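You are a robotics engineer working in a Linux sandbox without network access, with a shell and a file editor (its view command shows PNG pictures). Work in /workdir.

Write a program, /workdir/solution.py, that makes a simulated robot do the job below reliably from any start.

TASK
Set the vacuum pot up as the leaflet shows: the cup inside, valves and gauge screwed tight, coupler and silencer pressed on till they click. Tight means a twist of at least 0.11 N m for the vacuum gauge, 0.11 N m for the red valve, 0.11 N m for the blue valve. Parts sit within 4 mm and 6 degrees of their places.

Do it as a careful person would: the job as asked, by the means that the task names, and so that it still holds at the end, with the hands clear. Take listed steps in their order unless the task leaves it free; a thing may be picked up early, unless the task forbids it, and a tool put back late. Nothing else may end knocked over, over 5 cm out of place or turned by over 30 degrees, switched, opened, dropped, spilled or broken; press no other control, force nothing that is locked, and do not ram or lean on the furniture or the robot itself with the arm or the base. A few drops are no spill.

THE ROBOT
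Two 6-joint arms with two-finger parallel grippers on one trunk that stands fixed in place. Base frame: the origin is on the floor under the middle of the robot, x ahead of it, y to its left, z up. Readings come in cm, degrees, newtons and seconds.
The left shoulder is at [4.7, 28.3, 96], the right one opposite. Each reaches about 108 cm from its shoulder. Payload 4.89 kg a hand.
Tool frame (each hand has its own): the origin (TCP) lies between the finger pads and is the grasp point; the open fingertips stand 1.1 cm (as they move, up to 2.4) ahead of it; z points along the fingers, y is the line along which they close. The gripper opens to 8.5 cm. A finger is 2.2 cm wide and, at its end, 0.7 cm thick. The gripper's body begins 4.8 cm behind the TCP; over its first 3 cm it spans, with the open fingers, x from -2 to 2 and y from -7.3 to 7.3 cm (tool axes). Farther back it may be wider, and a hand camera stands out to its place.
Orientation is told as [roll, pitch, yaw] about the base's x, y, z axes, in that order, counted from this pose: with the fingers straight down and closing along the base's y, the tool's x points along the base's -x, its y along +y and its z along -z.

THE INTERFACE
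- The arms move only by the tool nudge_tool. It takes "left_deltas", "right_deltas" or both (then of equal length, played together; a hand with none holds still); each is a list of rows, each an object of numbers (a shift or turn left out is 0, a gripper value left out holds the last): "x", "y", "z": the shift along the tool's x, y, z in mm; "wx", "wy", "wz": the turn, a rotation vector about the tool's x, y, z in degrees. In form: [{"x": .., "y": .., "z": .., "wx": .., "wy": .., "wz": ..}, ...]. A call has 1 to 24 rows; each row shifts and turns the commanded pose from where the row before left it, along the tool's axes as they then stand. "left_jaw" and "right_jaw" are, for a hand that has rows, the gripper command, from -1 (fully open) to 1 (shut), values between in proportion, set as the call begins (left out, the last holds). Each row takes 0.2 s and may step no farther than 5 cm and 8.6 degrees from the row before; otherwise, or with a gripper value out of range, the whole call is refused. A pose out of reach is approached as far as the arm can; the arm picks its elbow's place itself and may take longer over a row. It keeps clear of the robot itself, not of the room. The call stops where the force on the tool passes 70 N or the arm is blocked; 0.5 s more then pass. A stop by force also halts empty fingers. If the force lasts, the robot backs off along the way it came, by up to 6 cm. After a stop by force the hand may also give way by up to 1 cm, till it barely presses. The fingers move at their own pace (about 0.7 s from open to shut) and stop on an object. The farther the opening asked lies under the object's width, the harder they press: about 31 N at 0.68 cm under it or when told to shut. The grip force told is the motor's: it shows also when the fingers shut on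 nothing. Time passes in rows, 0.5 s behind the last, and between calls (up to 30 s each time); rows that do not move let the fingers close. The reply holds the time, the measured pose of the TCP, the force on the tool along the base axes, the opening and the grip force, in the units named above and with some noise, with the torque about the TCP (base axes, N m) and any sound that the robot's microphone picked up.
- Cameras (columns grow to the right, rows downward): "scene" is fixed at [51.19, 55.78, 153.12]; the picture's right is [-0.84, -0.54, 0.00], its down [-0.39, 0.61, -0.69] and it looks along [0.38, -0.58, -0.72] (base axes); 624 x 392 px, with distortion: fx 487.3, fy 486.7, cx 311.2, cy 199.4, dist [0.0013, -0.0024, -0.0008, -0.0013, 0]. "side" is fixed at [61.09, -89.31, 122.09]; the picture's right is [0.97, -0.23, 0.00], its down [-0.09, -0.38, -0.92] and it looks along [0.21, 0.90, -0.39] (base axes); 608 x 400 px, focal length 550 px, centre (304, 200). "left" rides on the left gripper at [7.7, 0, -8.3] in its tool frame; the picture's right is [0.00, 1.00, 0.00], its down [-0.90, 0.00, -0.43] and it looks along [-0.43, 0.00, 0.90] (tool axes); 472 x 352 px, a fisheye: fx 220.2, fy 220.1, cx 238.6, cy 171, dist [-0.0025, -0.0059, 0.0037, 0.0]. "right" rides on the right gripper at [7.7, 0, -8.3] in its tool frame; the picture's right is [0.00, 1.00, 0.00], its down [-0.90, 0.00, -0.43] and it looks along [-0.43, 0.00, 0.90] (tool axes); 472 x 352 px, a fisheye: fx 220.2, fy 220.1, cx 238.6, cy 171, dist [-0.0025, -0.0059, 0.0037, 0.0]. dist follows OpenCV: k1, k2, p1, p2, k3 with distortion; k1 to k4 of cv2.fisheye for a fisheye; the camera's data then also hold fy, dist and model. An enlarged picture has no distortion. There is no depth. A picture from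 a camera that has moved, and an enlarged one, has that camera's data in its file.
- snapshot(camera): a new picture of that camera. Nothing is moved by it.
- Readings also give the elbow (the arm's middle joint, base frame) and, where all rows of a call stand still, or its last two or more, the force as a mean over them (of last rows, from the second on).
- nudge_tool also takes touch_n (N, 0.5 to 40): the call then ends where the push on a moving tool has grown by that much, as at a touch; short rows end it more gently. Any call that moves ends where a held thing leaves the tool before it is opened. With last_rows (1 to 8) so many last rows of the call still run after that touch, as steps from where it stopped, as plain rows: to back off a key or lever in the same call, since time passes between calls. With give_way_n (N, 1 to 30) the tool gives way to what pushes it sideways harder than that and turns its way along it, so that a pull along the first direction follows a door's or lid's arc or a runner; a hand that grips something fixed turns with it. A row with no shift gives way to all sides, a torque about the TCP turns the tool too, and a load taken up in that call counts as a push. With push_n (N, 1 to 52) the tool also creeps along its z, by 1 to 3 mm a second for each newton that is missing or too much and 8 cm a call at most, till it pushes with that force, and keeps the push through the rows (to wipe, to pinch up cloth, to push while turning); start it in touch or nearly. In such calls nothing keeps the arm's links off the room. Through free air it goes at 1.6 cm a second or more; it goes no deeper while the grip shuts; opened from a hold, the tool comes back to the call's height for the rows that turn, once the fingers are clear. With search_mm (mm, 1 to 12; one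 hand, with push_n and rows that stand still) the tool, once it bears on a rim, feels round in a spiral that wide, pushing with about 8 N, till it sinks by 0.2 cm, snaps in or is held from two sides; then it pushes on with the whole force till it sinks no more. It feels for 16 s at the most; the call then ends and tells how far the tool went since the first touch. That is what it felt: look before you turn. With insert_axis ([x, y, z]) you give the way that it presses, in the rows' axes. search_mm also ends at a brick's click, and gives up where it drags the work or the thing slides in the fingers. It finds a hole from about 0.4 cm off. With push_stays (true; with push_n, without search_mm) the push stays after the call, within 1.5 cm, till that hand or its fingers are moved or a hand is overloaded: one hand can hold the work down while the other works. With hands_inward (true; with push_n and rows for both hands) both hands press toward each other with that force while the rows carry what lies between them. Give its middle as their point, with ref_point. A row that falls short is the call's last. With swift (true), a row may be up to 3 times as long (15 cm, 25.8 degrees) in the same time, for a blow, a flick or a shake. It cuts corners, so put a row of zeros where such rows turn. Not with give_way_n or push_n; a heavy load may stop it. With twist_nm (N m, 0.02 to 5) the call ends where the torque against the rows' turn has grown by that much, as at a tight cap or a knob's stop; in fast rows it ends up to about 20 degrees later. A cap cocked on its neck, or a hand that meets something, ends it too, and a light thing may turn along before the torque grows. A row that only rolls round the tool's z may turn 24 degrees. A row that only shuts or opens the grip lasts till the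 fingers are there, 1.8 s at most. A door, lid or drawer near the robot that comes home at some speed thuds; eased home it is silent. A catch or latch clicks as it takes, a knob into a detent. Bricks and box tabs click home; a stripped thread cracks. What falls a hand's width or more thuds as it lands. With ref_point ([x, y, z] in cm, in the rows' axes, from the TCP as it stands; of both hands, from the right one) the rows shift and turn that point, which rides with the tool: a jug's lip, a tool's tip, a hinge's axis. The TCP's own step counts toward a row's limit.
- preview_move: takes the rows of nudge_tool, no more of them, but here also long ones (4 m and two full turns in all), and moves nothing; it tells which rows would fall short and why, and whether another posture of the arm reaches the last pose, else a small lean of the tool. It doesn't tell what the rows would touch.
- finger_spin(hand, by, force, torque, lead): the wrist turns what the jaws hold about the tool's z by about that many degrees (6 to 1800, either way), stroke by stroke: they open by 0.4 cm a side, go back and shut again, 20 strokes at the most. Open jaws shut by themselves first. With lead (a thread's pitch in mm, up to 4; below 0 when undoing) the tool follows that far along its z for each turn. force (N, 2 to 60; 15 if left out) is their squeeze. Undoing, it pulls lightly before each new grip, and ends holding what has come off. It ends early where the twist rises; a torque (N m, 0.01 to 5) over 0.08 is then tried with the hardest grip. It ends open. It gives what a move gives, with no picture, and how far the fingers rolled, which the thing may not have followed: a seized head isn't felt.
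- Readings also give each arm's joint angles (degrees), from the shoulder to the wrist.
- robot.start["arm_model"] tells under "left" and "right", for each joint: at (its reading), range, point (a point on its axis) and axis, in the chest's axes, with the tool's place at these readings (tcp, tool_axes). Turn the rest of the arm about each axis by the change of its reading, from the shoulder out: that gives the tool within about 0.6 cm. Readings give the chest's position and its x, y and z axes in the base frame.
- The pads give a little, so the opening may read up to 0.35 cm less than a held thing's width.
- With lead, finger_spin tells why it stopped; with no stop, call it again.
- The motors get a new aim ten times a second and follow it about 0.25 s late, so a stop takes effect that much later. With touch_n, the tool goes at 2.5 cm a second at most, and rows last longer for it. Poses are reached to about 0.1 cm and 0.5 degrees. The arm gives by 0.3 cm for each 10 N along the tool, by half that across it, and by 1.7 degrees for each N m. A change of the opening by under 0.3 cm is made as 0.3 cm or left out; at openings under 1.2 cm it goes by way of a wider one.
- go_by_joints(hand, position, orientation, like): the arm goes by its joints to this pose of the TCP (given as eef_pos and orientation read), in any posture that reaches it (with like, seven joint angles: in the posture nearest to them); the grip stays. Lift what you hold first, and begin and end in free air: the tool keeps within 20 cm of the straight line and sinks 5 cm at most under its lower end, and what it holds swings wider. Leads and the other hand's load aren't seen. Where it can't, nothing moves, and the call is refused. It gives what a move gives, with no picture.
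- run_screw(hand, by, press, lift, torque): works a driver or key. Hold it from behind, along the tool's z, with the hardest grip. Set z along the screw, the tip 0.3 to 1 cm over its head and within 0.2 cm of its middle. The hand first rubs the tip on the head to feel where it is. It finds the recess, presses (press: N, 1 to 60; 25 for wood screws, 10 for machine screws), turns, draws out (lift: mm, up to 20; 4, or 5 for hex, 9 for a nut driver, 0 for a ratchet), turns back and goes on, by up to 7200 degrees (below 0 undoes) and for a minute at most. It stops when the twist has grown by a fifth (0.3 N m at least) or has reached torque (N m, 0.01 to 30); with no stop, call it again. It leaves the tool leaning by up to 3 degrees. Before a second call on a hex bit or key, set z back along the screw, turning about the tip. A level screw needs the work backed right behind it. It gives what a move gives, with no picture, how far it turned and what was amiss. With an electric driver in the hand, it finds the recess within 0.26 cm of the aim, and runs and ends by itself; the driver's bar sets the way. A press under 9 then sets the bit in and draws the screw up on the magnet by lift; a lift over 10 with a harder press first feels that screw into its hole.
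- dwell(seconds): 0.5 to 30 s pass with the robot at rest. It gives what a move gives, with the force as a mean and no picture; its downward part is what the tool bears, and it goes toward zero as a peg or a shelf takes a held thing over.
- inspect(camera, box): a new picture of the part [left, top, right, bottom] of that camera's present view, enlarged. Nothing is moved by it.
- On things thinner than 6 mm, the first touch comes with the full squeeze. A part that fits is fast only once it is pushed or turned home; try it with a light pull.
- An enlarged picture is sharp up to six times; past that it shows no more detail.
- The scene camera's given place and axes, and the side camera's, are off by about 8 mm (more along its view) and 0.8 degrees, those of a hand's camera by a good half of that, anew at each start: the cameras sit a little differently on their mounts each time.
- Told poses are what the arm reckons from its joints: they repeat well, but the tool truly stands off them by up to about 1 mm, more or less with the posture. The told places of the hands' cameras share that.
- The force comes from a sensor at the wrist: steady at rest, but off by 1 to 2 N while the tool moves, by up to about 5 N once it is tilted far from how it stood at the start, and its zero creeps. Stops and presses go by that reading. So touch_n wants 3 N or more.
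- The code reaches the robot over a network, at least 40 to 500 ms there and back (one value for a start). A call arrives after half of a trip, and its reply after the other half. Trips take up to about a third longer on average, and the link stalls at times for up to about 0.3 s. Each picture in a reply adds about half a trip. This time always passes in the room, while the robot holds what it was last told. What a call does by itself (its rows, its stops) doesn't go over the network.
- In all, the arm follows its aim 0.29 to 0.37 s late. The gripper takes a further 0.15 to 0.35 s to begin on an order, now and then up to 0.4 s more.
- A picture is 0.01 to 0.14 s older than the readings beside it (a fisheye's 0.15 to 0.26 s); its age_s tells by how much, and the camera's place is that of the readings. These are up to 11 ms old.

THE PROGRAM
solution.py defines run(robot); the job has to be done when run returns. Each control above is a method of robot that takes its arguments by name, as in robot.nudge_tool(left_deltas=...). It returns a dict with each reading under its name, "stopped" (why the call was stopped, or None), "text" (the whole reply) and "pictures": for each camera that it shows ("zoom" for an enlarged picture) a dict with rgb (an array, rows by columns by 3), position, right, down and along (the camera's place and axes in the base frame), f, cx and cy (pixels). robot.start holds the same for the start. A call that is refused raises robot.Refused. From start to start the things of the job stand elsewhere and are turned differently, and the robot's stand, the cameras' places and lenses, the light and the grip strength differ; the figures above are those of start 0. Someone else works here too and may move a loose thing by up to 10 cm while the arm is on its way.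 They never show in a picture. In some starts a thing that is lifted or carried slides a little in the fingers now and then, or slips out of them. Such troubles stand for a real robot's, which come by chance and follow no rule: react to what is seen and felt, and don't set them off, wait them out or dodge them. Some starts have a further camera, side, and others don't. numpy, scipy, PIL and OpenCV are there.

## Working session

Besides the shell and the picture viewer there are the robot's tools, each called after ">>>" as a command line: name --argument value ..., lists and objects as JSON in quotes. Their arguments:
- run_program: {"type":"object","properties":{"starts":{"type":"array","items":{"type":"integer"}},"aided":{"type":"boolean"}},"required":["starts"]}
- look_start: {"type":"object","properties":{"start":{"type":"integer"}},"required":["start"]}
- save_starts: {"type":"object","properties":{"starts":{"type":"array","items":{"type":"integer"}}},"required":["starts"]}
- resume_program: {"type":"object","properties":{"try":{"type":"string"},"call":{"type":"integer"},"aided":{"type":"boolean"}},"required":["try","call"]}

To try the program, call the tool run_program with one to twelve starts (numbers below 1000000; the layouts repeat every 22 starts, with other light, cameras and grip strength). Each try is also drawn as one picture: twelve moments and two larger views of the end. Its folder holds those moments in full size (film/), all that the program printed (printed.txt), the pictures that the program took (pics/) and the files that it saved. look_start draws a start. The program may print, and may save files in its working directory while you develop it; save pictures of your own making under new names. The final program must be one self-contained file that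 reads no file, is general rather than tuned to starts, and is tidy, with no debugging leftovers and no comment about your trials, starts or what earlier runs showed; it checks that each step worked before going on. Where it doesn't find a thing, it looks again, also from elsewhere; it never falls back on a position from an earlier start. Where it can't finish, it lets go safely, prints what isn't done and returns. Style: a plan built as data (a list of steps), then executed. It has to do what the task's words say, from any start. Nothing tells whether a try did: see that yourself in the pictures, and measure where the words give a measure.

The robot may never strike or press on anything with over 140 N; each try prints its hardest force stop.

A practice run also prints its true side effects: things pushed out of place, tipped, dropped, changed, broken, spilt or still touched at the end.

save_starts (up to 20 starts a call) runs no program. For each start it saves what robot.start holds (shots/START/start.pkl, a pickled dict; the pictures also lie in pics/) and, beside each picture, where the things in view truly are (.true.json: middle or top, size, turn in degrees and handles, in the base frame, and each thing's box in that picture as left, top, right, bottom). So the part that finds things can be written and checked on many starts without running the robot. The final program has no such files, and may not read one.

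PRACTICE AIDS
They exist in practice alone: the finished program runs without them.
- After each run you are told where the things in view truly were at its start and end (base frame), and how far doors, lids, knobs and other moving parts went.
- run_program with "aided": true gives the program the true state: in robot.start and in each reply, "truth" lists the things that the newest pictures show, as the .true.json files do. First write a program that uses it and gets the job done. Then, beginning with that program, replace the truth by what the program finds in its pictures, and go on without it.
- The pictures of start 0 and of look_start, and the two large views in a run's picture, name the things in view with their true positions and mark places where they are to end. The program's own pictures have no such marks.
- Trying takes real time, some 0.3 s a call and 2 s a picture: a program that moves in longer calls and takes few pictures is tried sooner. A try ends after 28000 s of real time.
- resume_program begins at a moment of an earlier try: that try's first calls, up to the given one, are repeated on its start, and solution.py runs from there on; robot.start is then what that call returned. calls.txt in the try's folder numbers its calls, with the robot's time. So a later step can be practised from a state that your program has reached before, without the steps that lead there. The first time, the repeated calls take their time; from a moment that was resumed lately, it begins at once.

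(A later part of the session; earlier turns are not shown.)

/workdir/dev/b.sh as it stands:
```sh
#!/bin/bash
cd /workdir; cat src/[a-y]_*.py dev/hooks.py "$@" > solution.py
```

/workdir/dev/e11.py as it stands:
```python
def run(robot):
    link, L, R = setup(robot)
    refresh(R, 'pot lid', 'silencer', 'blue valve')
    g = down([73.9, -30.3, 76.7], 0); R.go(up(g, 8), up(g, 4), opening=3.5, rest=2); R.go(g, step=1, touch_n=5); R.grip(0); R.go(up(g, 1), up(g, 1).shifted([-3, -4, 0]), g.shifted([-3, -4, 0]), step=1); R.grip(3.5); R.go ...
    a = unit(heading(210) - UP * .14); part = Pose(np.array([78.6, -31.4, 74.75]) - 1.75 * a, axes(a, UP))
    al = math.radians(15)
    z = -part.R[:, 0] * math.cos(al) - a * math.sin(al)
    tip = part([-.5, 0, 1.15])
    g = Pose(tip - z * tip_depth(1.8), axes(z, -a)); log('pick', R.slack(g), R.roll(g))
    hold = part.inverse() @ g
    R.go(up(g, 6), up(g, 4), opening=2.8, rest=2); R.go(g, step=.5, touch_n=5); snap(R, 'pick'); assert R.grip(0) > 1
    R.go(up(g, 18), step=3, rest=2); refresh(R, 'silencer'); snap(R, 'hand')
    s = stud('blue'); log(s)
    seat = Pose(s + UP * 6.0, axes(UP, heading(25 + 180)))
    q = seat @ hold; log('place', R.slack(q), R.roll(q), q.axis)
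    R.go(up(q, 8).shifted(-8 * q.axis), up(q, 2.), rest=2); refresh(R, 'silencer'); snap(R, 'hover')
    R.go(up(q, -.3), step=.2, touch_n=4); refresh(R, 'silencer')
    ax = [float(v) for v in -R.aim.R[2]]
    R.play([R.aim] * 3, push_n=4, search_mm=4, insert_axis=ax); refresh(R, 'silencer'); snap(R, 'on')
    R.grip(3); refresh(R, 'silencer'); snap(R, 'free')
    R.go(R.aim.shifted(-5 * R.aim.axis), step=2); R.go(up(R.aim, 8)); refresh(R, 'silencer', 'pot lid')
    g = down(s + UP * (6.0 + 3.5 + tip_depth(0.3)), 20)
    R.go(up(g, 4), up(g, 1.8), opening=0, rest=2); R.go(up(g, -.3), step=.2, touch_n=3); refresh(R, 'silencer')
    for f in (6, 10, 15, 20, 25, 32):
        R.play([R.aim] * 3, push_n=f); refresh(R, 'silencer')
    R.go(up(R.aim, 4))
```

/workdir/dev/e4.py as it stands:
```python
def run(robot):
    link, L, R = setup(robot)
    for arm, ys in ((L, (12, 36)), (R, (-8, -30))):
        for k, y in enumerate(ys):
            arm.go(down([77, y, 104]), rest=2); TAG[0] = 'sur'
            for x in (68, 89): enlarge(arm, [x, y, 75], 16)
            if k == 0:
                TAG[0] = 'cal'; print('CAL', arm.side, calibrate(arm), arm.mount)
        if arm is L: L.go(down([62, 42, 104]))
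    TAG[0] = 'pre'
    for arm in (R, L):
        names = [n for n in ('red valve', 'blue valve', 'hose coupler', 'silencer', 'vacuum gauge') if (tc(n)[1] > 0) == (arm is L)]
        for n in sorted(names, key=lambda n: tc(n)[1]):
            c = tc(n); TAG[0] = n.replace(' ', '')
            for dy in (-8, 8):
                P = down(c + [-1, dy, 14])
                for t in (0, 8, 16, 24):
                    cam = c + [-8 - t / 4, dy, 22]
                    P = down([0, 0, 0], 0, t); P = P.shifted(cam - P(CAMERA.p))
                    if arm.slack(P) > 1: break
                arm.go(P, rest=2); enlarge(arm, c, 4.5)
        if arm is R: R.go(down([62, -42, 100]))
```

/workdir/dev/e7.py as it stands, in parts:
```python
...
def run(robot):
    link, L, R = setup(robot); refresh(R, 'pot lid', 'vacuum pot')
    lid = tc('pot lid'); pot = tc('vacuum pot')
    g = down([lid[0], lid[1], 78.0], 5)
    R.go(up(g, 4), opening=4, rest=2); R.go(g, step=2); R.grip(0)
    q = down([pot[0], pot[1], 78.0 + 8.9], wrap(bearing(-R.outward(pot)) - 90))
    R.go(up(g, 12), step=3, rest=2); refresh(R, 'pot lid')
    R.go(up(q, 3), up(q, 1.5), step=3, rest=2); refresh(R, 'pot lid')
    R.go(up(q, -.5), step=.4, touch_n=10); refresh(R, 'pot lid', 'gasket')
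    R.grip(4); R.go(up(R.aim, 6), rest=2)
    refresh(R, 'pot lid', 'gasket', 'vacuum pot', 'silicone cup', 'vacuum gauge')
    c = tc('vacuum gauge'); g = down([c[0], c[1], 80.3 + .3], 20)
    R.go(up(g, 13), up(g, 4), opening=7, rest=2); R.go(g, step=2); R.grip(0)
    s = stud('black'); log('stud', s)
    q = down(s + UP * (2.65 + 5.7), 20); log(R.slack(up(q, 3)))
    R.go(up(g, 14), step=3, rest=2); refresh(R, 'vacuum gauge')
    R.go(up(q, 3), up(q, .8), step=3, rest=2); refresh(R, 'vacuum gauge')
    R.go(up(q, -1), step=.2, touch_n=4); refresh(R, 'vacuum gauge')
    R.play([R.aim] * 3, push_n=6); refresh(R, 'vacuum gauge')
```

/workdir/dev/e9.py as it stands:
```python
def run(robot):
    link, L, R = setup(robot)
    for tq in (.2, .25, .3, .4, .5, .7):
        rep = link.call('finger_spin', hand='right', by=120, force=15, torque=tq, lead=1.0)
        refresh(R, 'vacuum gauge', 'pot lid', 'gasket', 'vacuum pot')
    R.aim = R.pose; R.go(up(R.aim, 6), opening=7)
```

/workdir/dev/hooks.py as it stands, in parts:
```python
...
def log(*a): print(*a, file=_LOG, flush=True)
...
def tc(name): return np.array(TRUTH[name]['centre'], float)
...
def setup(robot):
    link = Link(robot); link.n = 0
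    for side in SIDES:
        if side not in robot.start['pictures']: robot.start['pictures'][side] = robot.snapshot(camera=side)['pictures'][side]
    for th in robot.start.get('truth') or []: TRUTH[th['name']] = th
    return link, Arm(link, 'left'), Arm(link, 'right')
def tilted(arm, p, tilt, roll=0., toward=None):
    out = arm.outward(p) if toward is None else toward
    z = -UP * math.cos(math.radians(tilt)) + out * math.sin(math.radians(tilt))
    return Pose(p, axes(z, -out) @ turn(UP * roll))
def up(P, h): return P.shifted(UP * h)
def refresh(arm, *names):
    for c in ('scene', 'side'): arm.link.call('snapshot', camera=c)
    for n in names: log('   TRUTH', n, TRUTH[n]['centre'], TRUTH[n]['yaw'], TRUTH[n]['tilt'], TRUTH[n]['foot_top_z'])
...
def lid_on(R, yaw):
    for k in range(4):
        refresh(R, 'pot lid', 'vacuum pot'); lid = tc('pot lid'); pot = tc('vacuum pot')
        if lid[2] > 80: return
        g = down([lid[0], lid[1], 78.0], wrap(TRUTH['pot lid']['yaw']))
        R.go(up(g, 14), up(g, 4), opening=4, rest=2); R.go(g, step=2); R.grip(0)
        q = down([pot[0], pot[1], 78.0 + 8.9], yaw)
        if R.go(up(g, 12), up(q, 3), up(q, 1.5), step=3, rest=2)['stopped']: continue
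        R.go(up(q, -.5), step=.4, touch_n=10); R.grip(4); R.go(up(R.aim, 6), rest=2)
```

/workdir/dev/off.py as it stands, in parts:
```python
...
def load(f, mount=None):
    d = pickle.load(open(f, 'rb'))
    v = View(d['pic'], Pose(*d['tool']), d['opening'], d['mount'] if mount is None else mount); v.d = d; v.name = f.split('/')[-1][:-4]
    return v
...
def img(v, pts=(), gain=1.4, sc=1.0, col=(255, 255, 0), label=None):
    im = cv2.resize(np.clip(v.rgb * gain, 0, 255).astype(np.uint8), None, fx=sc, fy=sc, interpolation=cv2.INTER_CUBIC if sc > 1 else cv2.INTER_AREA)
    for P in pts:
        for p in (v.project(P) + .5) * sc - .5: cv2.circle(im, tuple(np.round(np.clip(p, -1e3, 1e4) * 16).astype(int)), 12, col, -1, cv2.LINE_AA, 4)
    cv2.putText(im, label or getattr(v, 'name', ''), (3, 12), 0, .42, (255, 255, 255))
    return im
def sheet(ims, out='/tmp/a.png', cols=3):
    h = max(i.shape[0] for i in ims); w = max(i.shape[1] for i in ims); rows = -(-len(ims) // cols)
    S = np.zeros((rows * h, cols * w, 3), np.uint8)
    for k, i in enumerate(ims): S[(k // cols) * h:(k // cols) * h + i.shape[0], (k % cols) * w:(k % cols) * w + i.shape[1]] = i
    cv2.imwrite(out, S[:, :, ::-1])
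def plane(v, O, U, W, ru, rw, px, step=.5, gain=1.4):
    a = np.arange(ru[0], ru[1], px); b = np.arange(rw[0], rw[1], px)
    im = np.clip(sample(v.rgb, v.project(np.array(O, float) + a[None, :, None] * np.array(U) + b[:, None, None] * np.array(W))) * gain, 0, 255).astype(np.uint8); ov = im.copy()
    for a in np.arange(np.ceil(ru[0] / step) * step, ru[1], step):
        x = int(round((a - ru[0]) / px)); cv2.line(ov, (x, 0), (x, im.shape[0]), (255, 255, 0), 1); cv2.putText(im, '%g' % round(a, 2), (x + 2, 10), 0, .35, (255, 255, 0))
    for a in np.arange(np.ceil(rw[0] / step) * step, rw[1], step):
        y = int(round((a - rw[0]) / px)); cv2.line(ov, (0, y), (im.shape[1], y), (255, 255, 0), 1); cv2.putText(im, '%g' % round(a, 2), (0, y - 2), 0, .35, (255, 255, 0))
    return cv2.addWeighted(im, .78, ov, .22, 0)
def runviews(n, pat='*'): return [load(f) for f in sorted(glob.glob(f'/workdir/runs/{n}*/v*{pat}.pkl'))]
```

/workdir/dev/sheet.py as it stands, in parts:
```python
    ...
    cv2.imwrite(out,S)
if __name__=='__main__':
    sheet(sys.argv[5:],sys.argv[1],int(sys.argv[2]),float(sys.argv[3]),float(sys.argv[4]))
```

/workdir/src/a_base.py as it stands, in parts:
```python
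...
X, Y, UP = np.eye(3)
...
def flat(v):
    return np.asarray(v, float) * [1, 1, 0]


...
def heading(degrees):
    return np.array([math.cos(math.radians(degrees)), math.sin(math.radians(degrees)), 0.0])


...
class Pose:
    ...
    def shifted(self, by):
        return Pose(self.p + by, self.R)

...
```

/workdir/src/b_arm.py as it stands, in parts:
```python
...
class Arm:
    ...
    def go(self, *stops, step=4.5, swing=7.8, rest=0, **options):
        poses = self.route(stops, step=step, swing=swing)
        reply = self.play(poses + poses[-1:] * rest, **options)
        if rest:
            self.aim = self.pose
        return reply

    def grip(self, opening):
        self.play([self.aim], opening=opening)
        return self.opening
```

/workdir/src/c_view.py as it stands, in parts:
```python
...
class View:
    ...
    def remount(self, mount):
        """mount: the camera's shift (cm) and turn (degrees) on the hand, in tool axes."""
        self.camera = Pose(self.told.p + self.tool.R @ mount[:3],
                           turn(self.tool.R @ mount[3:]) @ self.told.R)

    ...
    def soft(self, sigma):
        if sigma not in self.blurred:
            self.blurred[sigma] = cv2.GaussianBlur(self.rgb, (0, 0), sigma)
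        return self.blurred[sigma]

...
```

```bash
cd /workdir; cat runs/017_start0/log.txt | grep -v snapsh | tail -n +10| cut -c1-330; cd dev; python3 -c "
from off import *
sheet([img(v,sc=.6) for v in runviews('017_start0')],cols=5)"
```

```text
pick 28.164397035863445 145.34198032131476
  [9] 263.7 nudge_ right=23 jaw=0.34 [78.44, -31.39, 80.6] [-0.1, 22.5, -149.8] F [-0.5, 0.2, 1.6] M [-0.06, 0.04, 0.02] w 2.81 0.0 | 
  [10] 266.4 nudge_ right=9 touch_n=5 [78.3, -31.6, 76.66] [-0.1, 23.0, -149.8] F [-0.3, 0.2, 1.5] M [-0.06, 0.04, 0.02] w 2.81 0.1 | 
  [12] 268.1 nudge_ right=1 jaw=1.0 [78.32, -31.62, 76.7] [0.3, 23.1, -150.0] F [-0.3, 0.7, 3.8] M [-0.08, -0.01, 0.0] w 1.79 31.1 | 
  [13] 270.7 nudge_ right=8 [78.27, -31.59, 94.57] [0.3, 23.0, -150.0] F [-0.6, 0.5, 0.5] M [-0.09, -0.03, -0.04] w 1.79 30.8 | 
   TRUTH silencer [78.3, -31.5, 92.7] -60.0 97 [91.6, 93.8]
[ 81.65 -13.76  82.9 ]
place 29.741831586651656 -5.536203185406254 [ 0.88  0.41 -0.26]
  [17] 277.5 nudge_ right=24 [73.08, -18.38, 100.53] [22.6, -71.7, 1.3] F [0.5, -1.2, 0.7] M [0.06, 0.12, 0.26] w 1.79 31.4 | 
  [18] 279.6 nudge_ right=6 [79.88, -14.51, 92.69] [0.8, -75.2, 24.4] F [0.4, -0.7, 0.6] M [0.04, 0.11, 0.2] w 1.79 31.2 | 
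   TRUTH silencer [81.5, -13.7, 92.8] 115.0 1 [91.1, 94.6]
  [22] 283.4 nudge_ right=12 touch_n=4 [79.98, -14.58, 91.4] [0.8, -75.1, 24.4] F [1.8, -0.8, -0.5] M [0.06, 0.05, 0.23] w 1.79 31.0 | stopped in row 10 (right hand): the force on the tool changed by as much as was asked; the commanded pose now lies on the row's line, as far along as the tool got
   TRUTH silencer [81.6, -13.8, 91.5] 115.0 1 [89.8, 93.3]
  [25] 302.9 nudge_ right=3 push_n=4 search_mm=4 insert_axis=[0.9663760793213293, -0.0035901344291340287, 0.257107728880943] [79.87, -14.3, 90.54] [-0.5, -75.4, 25.4] F [3.5, 1.0, 5.1] M [0.13, -0.01, 0.33] w 1.79 30.6 | the right tool went since the first touch: [-0.11, 0.29, 0.0]
   TRUTH silencer [81.5, -13.5, 90.7] 114.0 1 [88.9, 92.4]
  [29] 305.9 nudge_ right=1 jaw=0.29 [79.87, -14.31, 90.54] [-0.4, -75.4, 25.3] F [0.6, -0.8, 0.2] M [0.09, 0.01, 0.23] w 3.0 0.0 | 
   TRUTH silencer [81.6, -13.5, 90.7] 114.0 0 [88.9, 92.4]
  [33] 308.4 nudge_ right=3 [75.45, -16.45, 91.65] [-0.5, -75.4, 25.3] F [1.1, -1.0, 0.3] M [0.1, 0.06, 0.27] w 3.0 0.1 | 
  [34] 309.7 nudge_ right=2 [75.42, -16.5, 99.6] [-0.4, -75.3, 25.2] F [1.4, -0.7, 0.9] M [0.05, 0.16, 0.26] w 3.0 0.1 | 
   TRUTH silencer [81.6, -13.5, 90.7] 114.0 0 [88.9, 92.4]
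   TRUTH pot lid [85.9, -12.2, 84.7] -14.0 0 [82.9, 86.5]
  [37] 313.9 nudge_ right=13 jaw=1.0 [81.6, -13.88, 96.5] [0.1, 0.0, 20.1] F [0.0, 0.2, 0.1] M [-0.03, 0.0, -0.02] w 0.0 23.8 | 
  [38] 316.8 nudge_ right=10 touch_n=3 [81.67, -13.81, 94.85] [0.1, 0.0, 20.1] F [-0.4, -0.3, 1.0] M [0.05, -0.05, 0.01] w 0.0 23.9 | stopped in row 10 (right hand): the force on the tool changed by as much as was asked; the commanded pose now lies on the row's line, as far along as the tool got
   TRUTH silencer [81.6, -13.5, 90.7] 114.0 0 [88.9, 92.4]
  [41] 319.0 nudge_ right=3 push_n=6 [81.69, -13.79, 94.84] [0.1, -0.1, 20.1] F [-0.4, -0.7, 5.9] M [0.08, 0.05, 0.01] w 0.0 24.2 | 
   TRUTH silencer [81.6, -13.5, 90.7] 114.0 0 [88.9, 92.4]
  [44] 321.4 nudge_ right=3 push_n=10 [81.7, -13.78, 94.83] [0.0, 0.1, 20.1] F [0.0, -0.2, 10.7] M [0.08, 0.0, 0.0] w 0.0 20.6 | 
   TRUTH silencer [81.6, -13.5, 90.7] 114.0 0 [88.9, 92.4]
  [47] 323.5 nudge_ right=3 push_n=15 [81.73, -13.79, 94.82] [0.0, 0.0, 20.1] F [-0.8, -0.5, 14.5] M [0.1, 0.02, 0.0] w 0.0 21.2 | 
   TRUTH silencer [81.6, -13.5, 90.7] 114.0 1 [88.9, 92.4]
  [50] 325.8 nudge_ right=3 push_n=20 [81.67, -13.8, 94.7] [0.0, -0.2, 20.1] F [-1.0, -0.1, 19.8] M [0.09, 0.04, 0.02] w 0.0 20.9 | heard: snap
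   TRUTH silencer [81.6, -13.5, 90.6] 114.0 0 [88.8, 92.3]
  [53] 328.1 nudge_ right=3 push_n=25 [81.67, -13.81, 94.69] [0.0, -0.3, 20.1] F [-1.7, -0.4, 24.7] M [0.09, 0.09, 0.0] w 0.0 21.1 | 
   TRUTH silencer [81.6, -13.5, 90.6] 114.0 0 [88.8, 92.3]
  [56] 330.4 nudge_ right=3 push_n=32 [81.66, -13.81, 94.69] [0.0, -0.4, 20.1] F [-3.3, -0.9, 32.0] M [0.08, 0.1, 0.03] w 0.0 20.7 | 
   TRUTH silencer [81.6, -13.5, 90.6] 114.0 0 [88.8, 92.3]
  [59] 332.3 nudge_ right=1 [81.68, -13.76, 96.9] [-0.1, 0.0, 20.1] F [-0.4, -0.8, -0.6] M [0.11, -0.06, 0.0] w 0.0 24.4 | 
```

View /tmp/a.png

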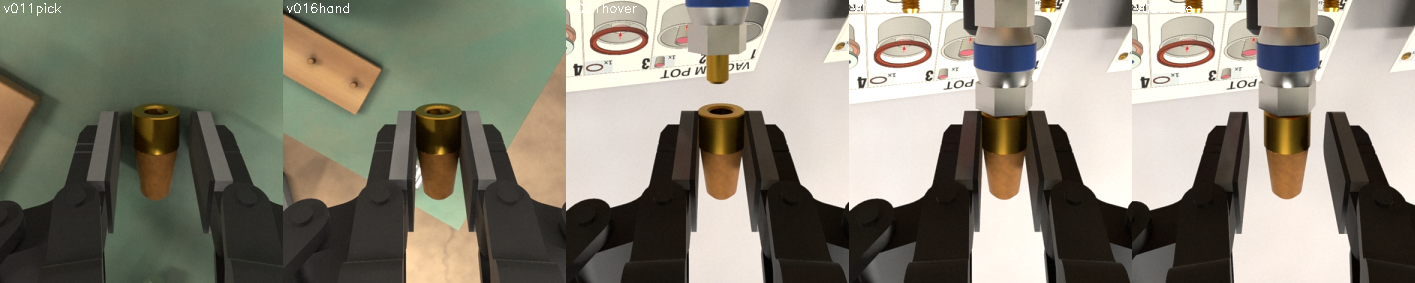

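```bash
cd /workdir/dev; cat > lay.py <<'E'
from off import *
import json
def truth(n):
    T={}
    for f in glob.glob(f'/workdir/shots/{n}/pics/*.true.json'):
        for t in json.load(open(f))['things']: T[t['name']]=t
    return T
if __name__=='__main__':
  ims=[]
  B=dict(L=np.array([6,42.]),R=np.array([6,-42.]))
  for n in range(20):
    T=truth(n); im=np.full((55*4,90*4,3),255,np.uint8)
    P=lambda p:(int((45-p[1])*4),int((107-p[0])*4))
    c=lambda k:np.array(T[k]['centre'][:2])
    pot=c('vacuum pot')
    for k,r,col in (('vacuum pot',8.1,(90,90,90)),('gasket',8.7,(230,100,0)),('pot lid',8.1,(0,180,180)),('silicone cup',2.8,(255,0,200)),('vacuum gauge',2.5,(0,0,0)),('red valve',2.2,(255,0,0)),('blue valve',2.2,(0,0,255)),('hose coupler',1.8,(120,120,120)),('silencer',1.5,(180,140,0))):
        if k in T: cv2.circle(im,P(c(k)),int(r*4),col,2 if r>3 else -1)
    b=T['fittings board']; u=heading(b['yaw'])[:2]; w=heading(b['yaw']+90)[:2]
    cv2.polylines(im,[np.array([P(c('fittings board')+s*14.5*u+t*2.5*w) for s,t in((1,1),(1,-1),(-1,-1),(-1,1))])],True,(140,90,50),2)
    for s in B.values():
        cv2.circle(im,P(s),int(86.5*4),(0,200,0),1)
    cv2.putText(im,str(n),(3,14),0,.5,(0,0,0)); cv2.rectangle(im,(0,0),im.shape[1::-1],(0,0,0)); ims.append(im)
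  sheet(ims,cols=4)
E
python3 lay.py
```

```text
(no output)
```

View /tmp/a.png

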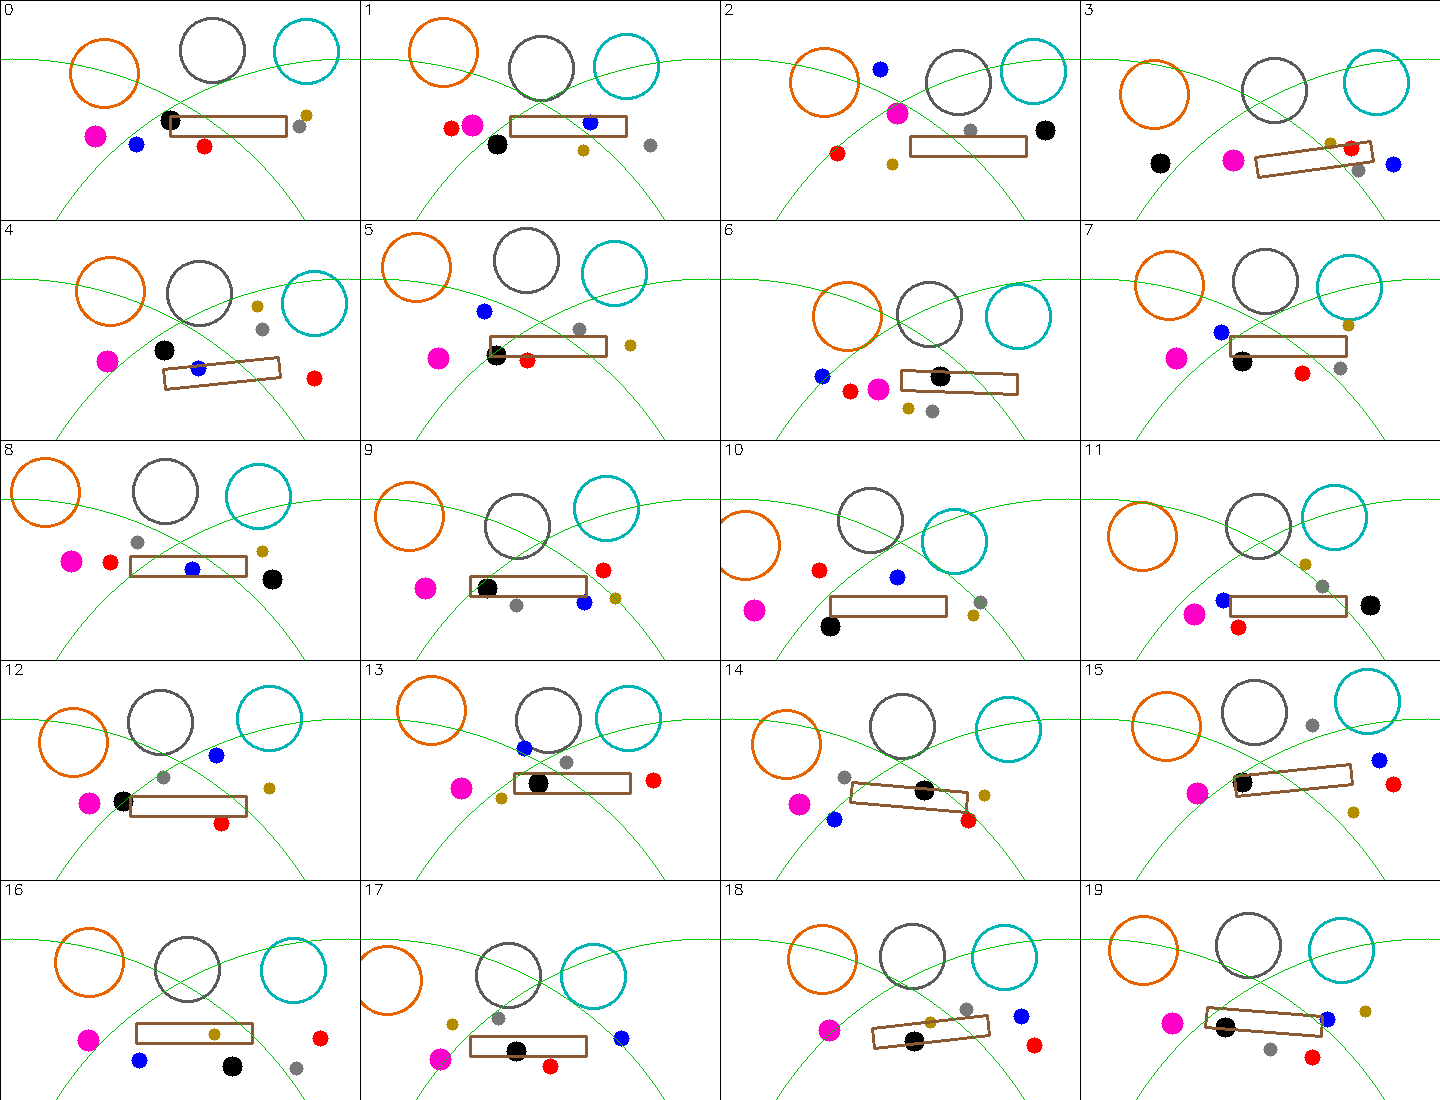

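```bash
cd /workdir; cat > dev/e12.py <<'E'
def run(robot):
    link, L, R = setup(robot)
    for k in range(3):
        refresh(R, 'pot lid', 'vacuum pot'); lid = tc('pot lid'); pot = tc('vacuum pot')
        g = tilted(R, [lid[0], lid[1], 76.1], 35); g = g.shifted(-g.axis * 2.1)
        R.go(up(g, 14), up(g, 4), opening=4, rest=2); R.go(g, step=2); R.grip(0)
        q = g.shifted(flat(pot - lid) + UP * 8.9)
        if R.go(up(g, 12), up(q, 3), up(q, 1.5), step=3, rest=2)['stopped']: continue
        refresh(R, 'pot lid')
        R.go(up(q, -.5), step=.4, touch_n=8); break
    refresh(R, 'pot lid', 'gasket', 'vacuum pot')
    for d in ([3, -4, 0], [3, -6, 0], [0, 10, 0], [0, 10, 0], [-4, -12, 0]):
        R.go(R.aim.shifted(d), step=.8); refresh(R, 'pot lid', 'gasket', 'vacuum pot', 'silicone cup')
    R.grip(4); R.go(up(R.aim, 6), rest=2); refresh(R, 'pot lid', 'gasket', 'vacuum pot', 'silicone cup')
E
dev/b.sh dev/e12.py
```

```text
(no output)
```

>>> resume_program --try "007_start0" --call 35 --aided true

```text
start 0: the program ran to its end; ended at 97 s after 32 calls; force stops 0; side effects: none; picture: runs/018_start0/film.png
truly, at the start (base frame, cm): vacuum pot middle [94.4, -8.1, 78.2], turned 49.0 degrees; silicone cup middle [72.9, 21.2, 77.0], turned 102.0 degrees; gasket middle [88.6, 19.0, 74.9], turned -84.0 degrees; pot lid middle [94.1, -31.5, 75.8], turned 5.0 degrees; red valve middle [70.5, -6.1, 75.2], turned -161.0 degrees; blue valve middle [71.0, 10.8, 75.0], turned 170.0 degrees; vacuum gauge middle [76.9, 2.4, 77.6], turned -69.0 degrees; hose coupler middle [75.3, -29.8, 75.0], turned -14.0 degrees; silencer middle [78.1, -31.6, 74.8], turned -57.0 degrees; fittings board middle [75.3, -12.0, 74.9], turned -90.0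 degrees
truly, at the end (base frame, cm): vacuum pot middle [88.2, -13.9, 78.2], turned 50.0 degrees; silicone cup middle [88.1, -14.0, 77.9], turned 102.0 degrees; gasket middle [88.1, -14.0, 82.7], turned -99.0 degrees; pot lid middle [88.1, -14.1, 84.7], turned 4.0 degrees; red valve middle [70.5, -6.1, 75.2], turned -161.0 degrees; blue valve middle [71.0, 10.8, 75.0], turned 170.0 degrees; vacuum gauge middle [76.9, 2.4, 77.6], turned -69.0 degrees; hose coupler middle [75.3, -29.8, 75.0], turned -14.0 degrees; silencer middle [78.1, -31.6, 74.8], turned -57.0 degrees; fittings board middle [75.3, -12.0, 74.9], turned -90.0 degrees; vacuum pot leaflet middle [117.9, -6.0, 87.3], turned -90.0 degrees; scrap tray middle [80.0, 69.0, 75.6], turned -90.0 degrees
```

```bash
cd /workdir; cat runs/018_start0/log.txt | grep -v snapsh | cut -c1-230
```

```text
   TRUTH pot lid [94.1, -31.5, 75.8] 5.0 0 [74.0, 77.6]
   TRUTH vacuum pot [86.0, -12.4, 78.2] 50.0 0 [74.0, 82.5]
  [3] 61.1 nudge_ right=13 jaw=0.06 [92.91, -31.65, 81.79] [-0.2, -35.0, 6.7] F [-0.2, -0.4, 1.7] M [0.04, 0.08, 0.06] w 4.06 0.2 | 
  [4] 62.4 nudge_ right=2 [92.95, -31.67, 77.82] [-0.2, -34.9, 7.3] F [-0.5, 0.2, 1.4] M [0.0, 0.05, -0.01] w 4.06 0.0 | 
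  [5] 64.3 nudge_ right=1 jaw=1.0 [92.94, -31.67, 77.84] [-0.2, -34.9, 7.3] F [-0.7, 0.7, 2.3] M [-0.26, -0.14, -0.07] w 2.42 30.8 | 
  [6] 68.0 nudge_ right=14 [84.76, -12.57, 88.26] [0.2, -35.0, 7.0] F [-0.4, -0.7, -2.7] M [0.11, 0.07, 0.06] w 2.42 30.9 | 
   TRUTH pot lid [85.9, -12.4, 86.2] 5.0 0 [84.4, 88.1]
  [9] 71.0 nudge_ right=6 touch_n=8 [84.77, -12.56, 86.73] [0.0, -35.1, 6.6] F [-1.6, -0.9, -0.8] M [0.05, -0.12, 0.07] w 2.42 31.1 | stopped in row 6 (right hand): the force on the tool changed by as much as was asked; the comman
   TRUTH pot lid [86.0, -12.4, 84.7] 4.0 0 [82.9, 86.5]
   TRUTH gasket [86.0, -12.4, 82.7] -102.0 0 [81.8, 83.6]
   TRUTH vacuum pot [86.0, -12.4, 78.2] 50.0 0 [74.0, 82.5]
  [12] 74.0 nudge_ right=7 [87.57, -16.31, 86.8] [0.5, -34.8, 6.6] F [-6.4, 6.9, 0.1] M [0.1, 0.08, 0.11] w 2.42 30.5 | 
   TRUTH pot lid [88.8, -16.1, 84.8] 5.0 0 [82.9, 86.6]
   TRUTH gasket [88.7, -16.0, 82.7] -102.0 0 [81.8, 83.6]
   TRUTH vacuum pot [88.6, -15.9, 78.3] 50.0 0 [74.0, 82.5]
   TRUTH silicone cup [88.6, -15.9, 77.9] 102.0 0 [74.9, 80.9]
  [15] 77.4 nudge_ right=9 [90.64, -22.11, 86.84] [1.0, -34.9, 6.6] F [-5.3, 9.6, 0.8] M [0.31, 0.14, 0.15] w 2.42 31.0 | 
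   TRUTH pot lid [91.8, -21.9, 84.8] 5.0 1 [82.8, 86.7]
   TRUTH gasket [91.8, -21.7, 82.8] -102.0 1 [81.7, 83.9]
   TRUTH vacuum pot [91.7, -21.6, 78.3] 50.0 1 [73.9, 82.7]
   TRUTH silicone cup [91.6, -21.6, 78.0] 102.0 1 [74.9, 81.0]
  [18] 81.6 nudge_ right=13 [90.81, -13.08, 86.77] [-0.2, -35.0, 6.3] F [-0.7, -9.5, -0.1] M [-0.09, -0.02, -0.06] w 2.42 31.1 | 
   TRUTH pot lid [92.0, -12.9, 84.7] 4.0 0 [82.9, 86.6]
   TRUTH gasket [92.0, -13.1, 82.7] -101.0 0 [81.8, 83.7]
   TRUTH vacuum pot [92.0, -13.2, 78.3] 50.0 0 [74.0, 82.6]
   TRUTH silicone cup [91.9, -13.2, 77.9] 102.0 0 [74.9, 80.9]
  [21] 85.8 nudge_ right=13 [90.8, -3.09, 86.74] [-0.1, -35.0, 6.3] F [-0.4, -9.6, 0.4] M [0.02, 0.0, -0.04] w 2.42 31.0 | 
   TRUTH pot lid [92.0, -2.9, 84.7] 4.0 0 [82.9, 86.5]
   TRUTH gasket [92.0, -3.1, 82.7] -101.0 0 [81.8, 83.6]
   TRUTH vacuum pot [92.0, -3.2, 78.3] 50.0 0 [74.0, 82.5]
   TRUTH silicone cup [91.9, -3.2, 77.9] 102.0 0 [74.9, 80.9]
  [24] 90.7 nudge_ right=16 [86.87, -14.38, 86.82] [0.6, -35.2, 6.6] F [2.8, 8.2, -0.3] M [0.14, -0.03, 0.12] w 2.42 30.9 | 
   TRUTH pot lid [88.0, -14.2, 84.8] 4.0 1 [82.9, 86.7]
   TRUTH gasket [88.1, -14.1, 82.8] -99.0 1 [81.8, 83.8]
   TRUTH vacuum pot [88.2, -14.0, 78.3] 50.0 1 [74.0, 82.7]
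   TRUTH silicone cup [88.1, -14.0, 78.0] 102.0 1 [74.9, 81.0]
  [27] 94.0 nudge_ right=1 jaw=0.06 [86.92, -14.36, 86.82] [0.6, -35.1, 6.7] F [-0.7, -0.5, 1.1] M [0.07, 0.01, 0.05] w 4.06 0.0 | 
  [28] 95.6 nudge_ right=4 [86.84, -14.76, 92.67] [0.0, -35.1, 6.7] F [-0.8, -0.7, 0.7] M [0.09, -0.05, 0.05] w 4.06 0.1 | 
   TRUTH pot lid [88.1, -14.1, 84.7] 4.0 0 [82.9, 86.5]
   TRUTH gasket [88.1, -14.0, 82.7] -99.0 0 [81.8, 83.6]
   TRUTH vacuum pot [88.2, -13.9, 78.2] 50.0 0 [74.0, 82.5]
   TRUTH silicone cup [88.1, -14.0, 77.9] 102.0 0 [74.9, 80.9]
```

```bash
cd /workdir/dev; python3 - <<'E'
from off import *
def views(n):
    vs=runviews(f'006_start{n}'); m={v.d['side']:v.d['mount'] for v in vs}
    for v in vs: v.remount(m[v.d['side']])
    return vs
ims=[]
for n in (2,3,7,9):
    vs=[v for v in views(n) if v.name.endswith('sur')]; b=vs[-1].d['truth']['fittings board']; c=np.array(b['centre']); c[2]=75.9
    v=vs[4]; ims.append(plane(v,c,heading(b['yaw']),heading(b['yaw']-90),(-16,16),(-3.5,3.5),.025,step=1))
sheet(ims,cols=1)
for n in range(10):
    out=[]
    for v in views(n):
        if v.name.endswith('cal'): continue
        a=v.soft(2).reshape(-1,3)[::7]+4; u=np.log(a[:,0]/a[:,1]); w=np.log(a[:,2]/a[:,1]); g=(u<-.1)&(w<0)
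        if g.mean()>.2: out.append((v.d['side']=='left',np.median(u[g]),np.median(w[g]),np.median(a[g,1])))
    o=np.array(out)
    for s in (1,0):
        k=o[o[:,0]==s]; print(n,s,np.median(k[:,1:3],0).round(2),k[:,1:3].std(0).round(2),k[:,3].round(), end=' | ')
    print()
E
```

```text
0 1 [-0.17 -0.18] [0.02 0.01] [87. 82. 86. 89. 81. 72. 88. 71.] | 0 0 [-0.15 -0.2 ] [0.01 0.  ] [85. 76. 89. 82. 76. 84. 76. 84. 79. 84.] | 
1 1 [-0.17 -0.1 ] [0.01 0.01] [84. 76. 92. 85. 83. 82. 93. 77.] | 1 0 [-0.16 -0.16] [0.01 0.  ] [78. 85. 82. 86. 83. 87. 69. 77. 88. 92.] | 
2 1 [-0.12 -0.19] [0.   0.01] [103. 108.  96. 117.  95.  88.  90. 106.  88.] | 2 0 [-0.15 -0.15] [0.01 0.  ] [76. 80. 98. 93. 91. 95. 72. 77.] | 
3 1 [-0.16 -0.18] [0.01 0.01] [ 96.  94. 114.  95. 106.  79.] | 3 0 [-0.15 -0.19] [0.01 0.  ] [ 92.  87.  99.  98. 100. 101.  99. 104.  91. 102.  96.  89.] | 
4 1 [-0.17 -0.15] [0.01 0.01] [101.  84. 100.  93.  91.  78.] | 4 0 [-0.17 -0.15] [0.02 0.  ] [ 89.  91. 101.  97. 103. 104.  92.  95.  95.  94.  79.  86.] | 
5 1 [-0.15 -0.19] [0.01 0.  ] [85. 84. 90. 82. 88. 91. 86. 83. 80. 84.] | 5 0 [-0.13 -0.21] [0.01 0.  ] [89. 82. 90. 87. 89. 87. 85.] | 
6 1 [-0.14 -0.19] [0.01 0.01] [ 97.  79. 106.  93.  99.  75. 100.  86.] | 6 0 [-0.14 -0.19] [0.01 0.  ] [81. 73. 89. 92. 75. 76. 83. 94. 83. 89.] | 
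7 1 [-0.18 -0.16] [0.02 0.  ] [103.  93. 112.  94. 107.  92.  96.  84.] | 7 0 [-0.14 -0.14] [0.01 0.  ] [87. 77. 89. 90. 84. 84. 81. 83. 83. 76.] | 
8 1 [-0.16 -0.21] [0.01 0.01] [70. 72. 82. 80. 83. 68. 85. 74.] | 8 0 [-0.14 -0.2 ] [0.01 0.  ] [78. 77. 80. 82. 79. 73. 77. 73. 72.] | 
9 1 [-0.16 -0.12] [0.01 0.  ] [83. 84. 97. 90. 75. 74. 92. 68.] | 9 0 [-0.12 -0.15] [0.01 0.  ] [70. 77. 85. 73. 71.] | 
```

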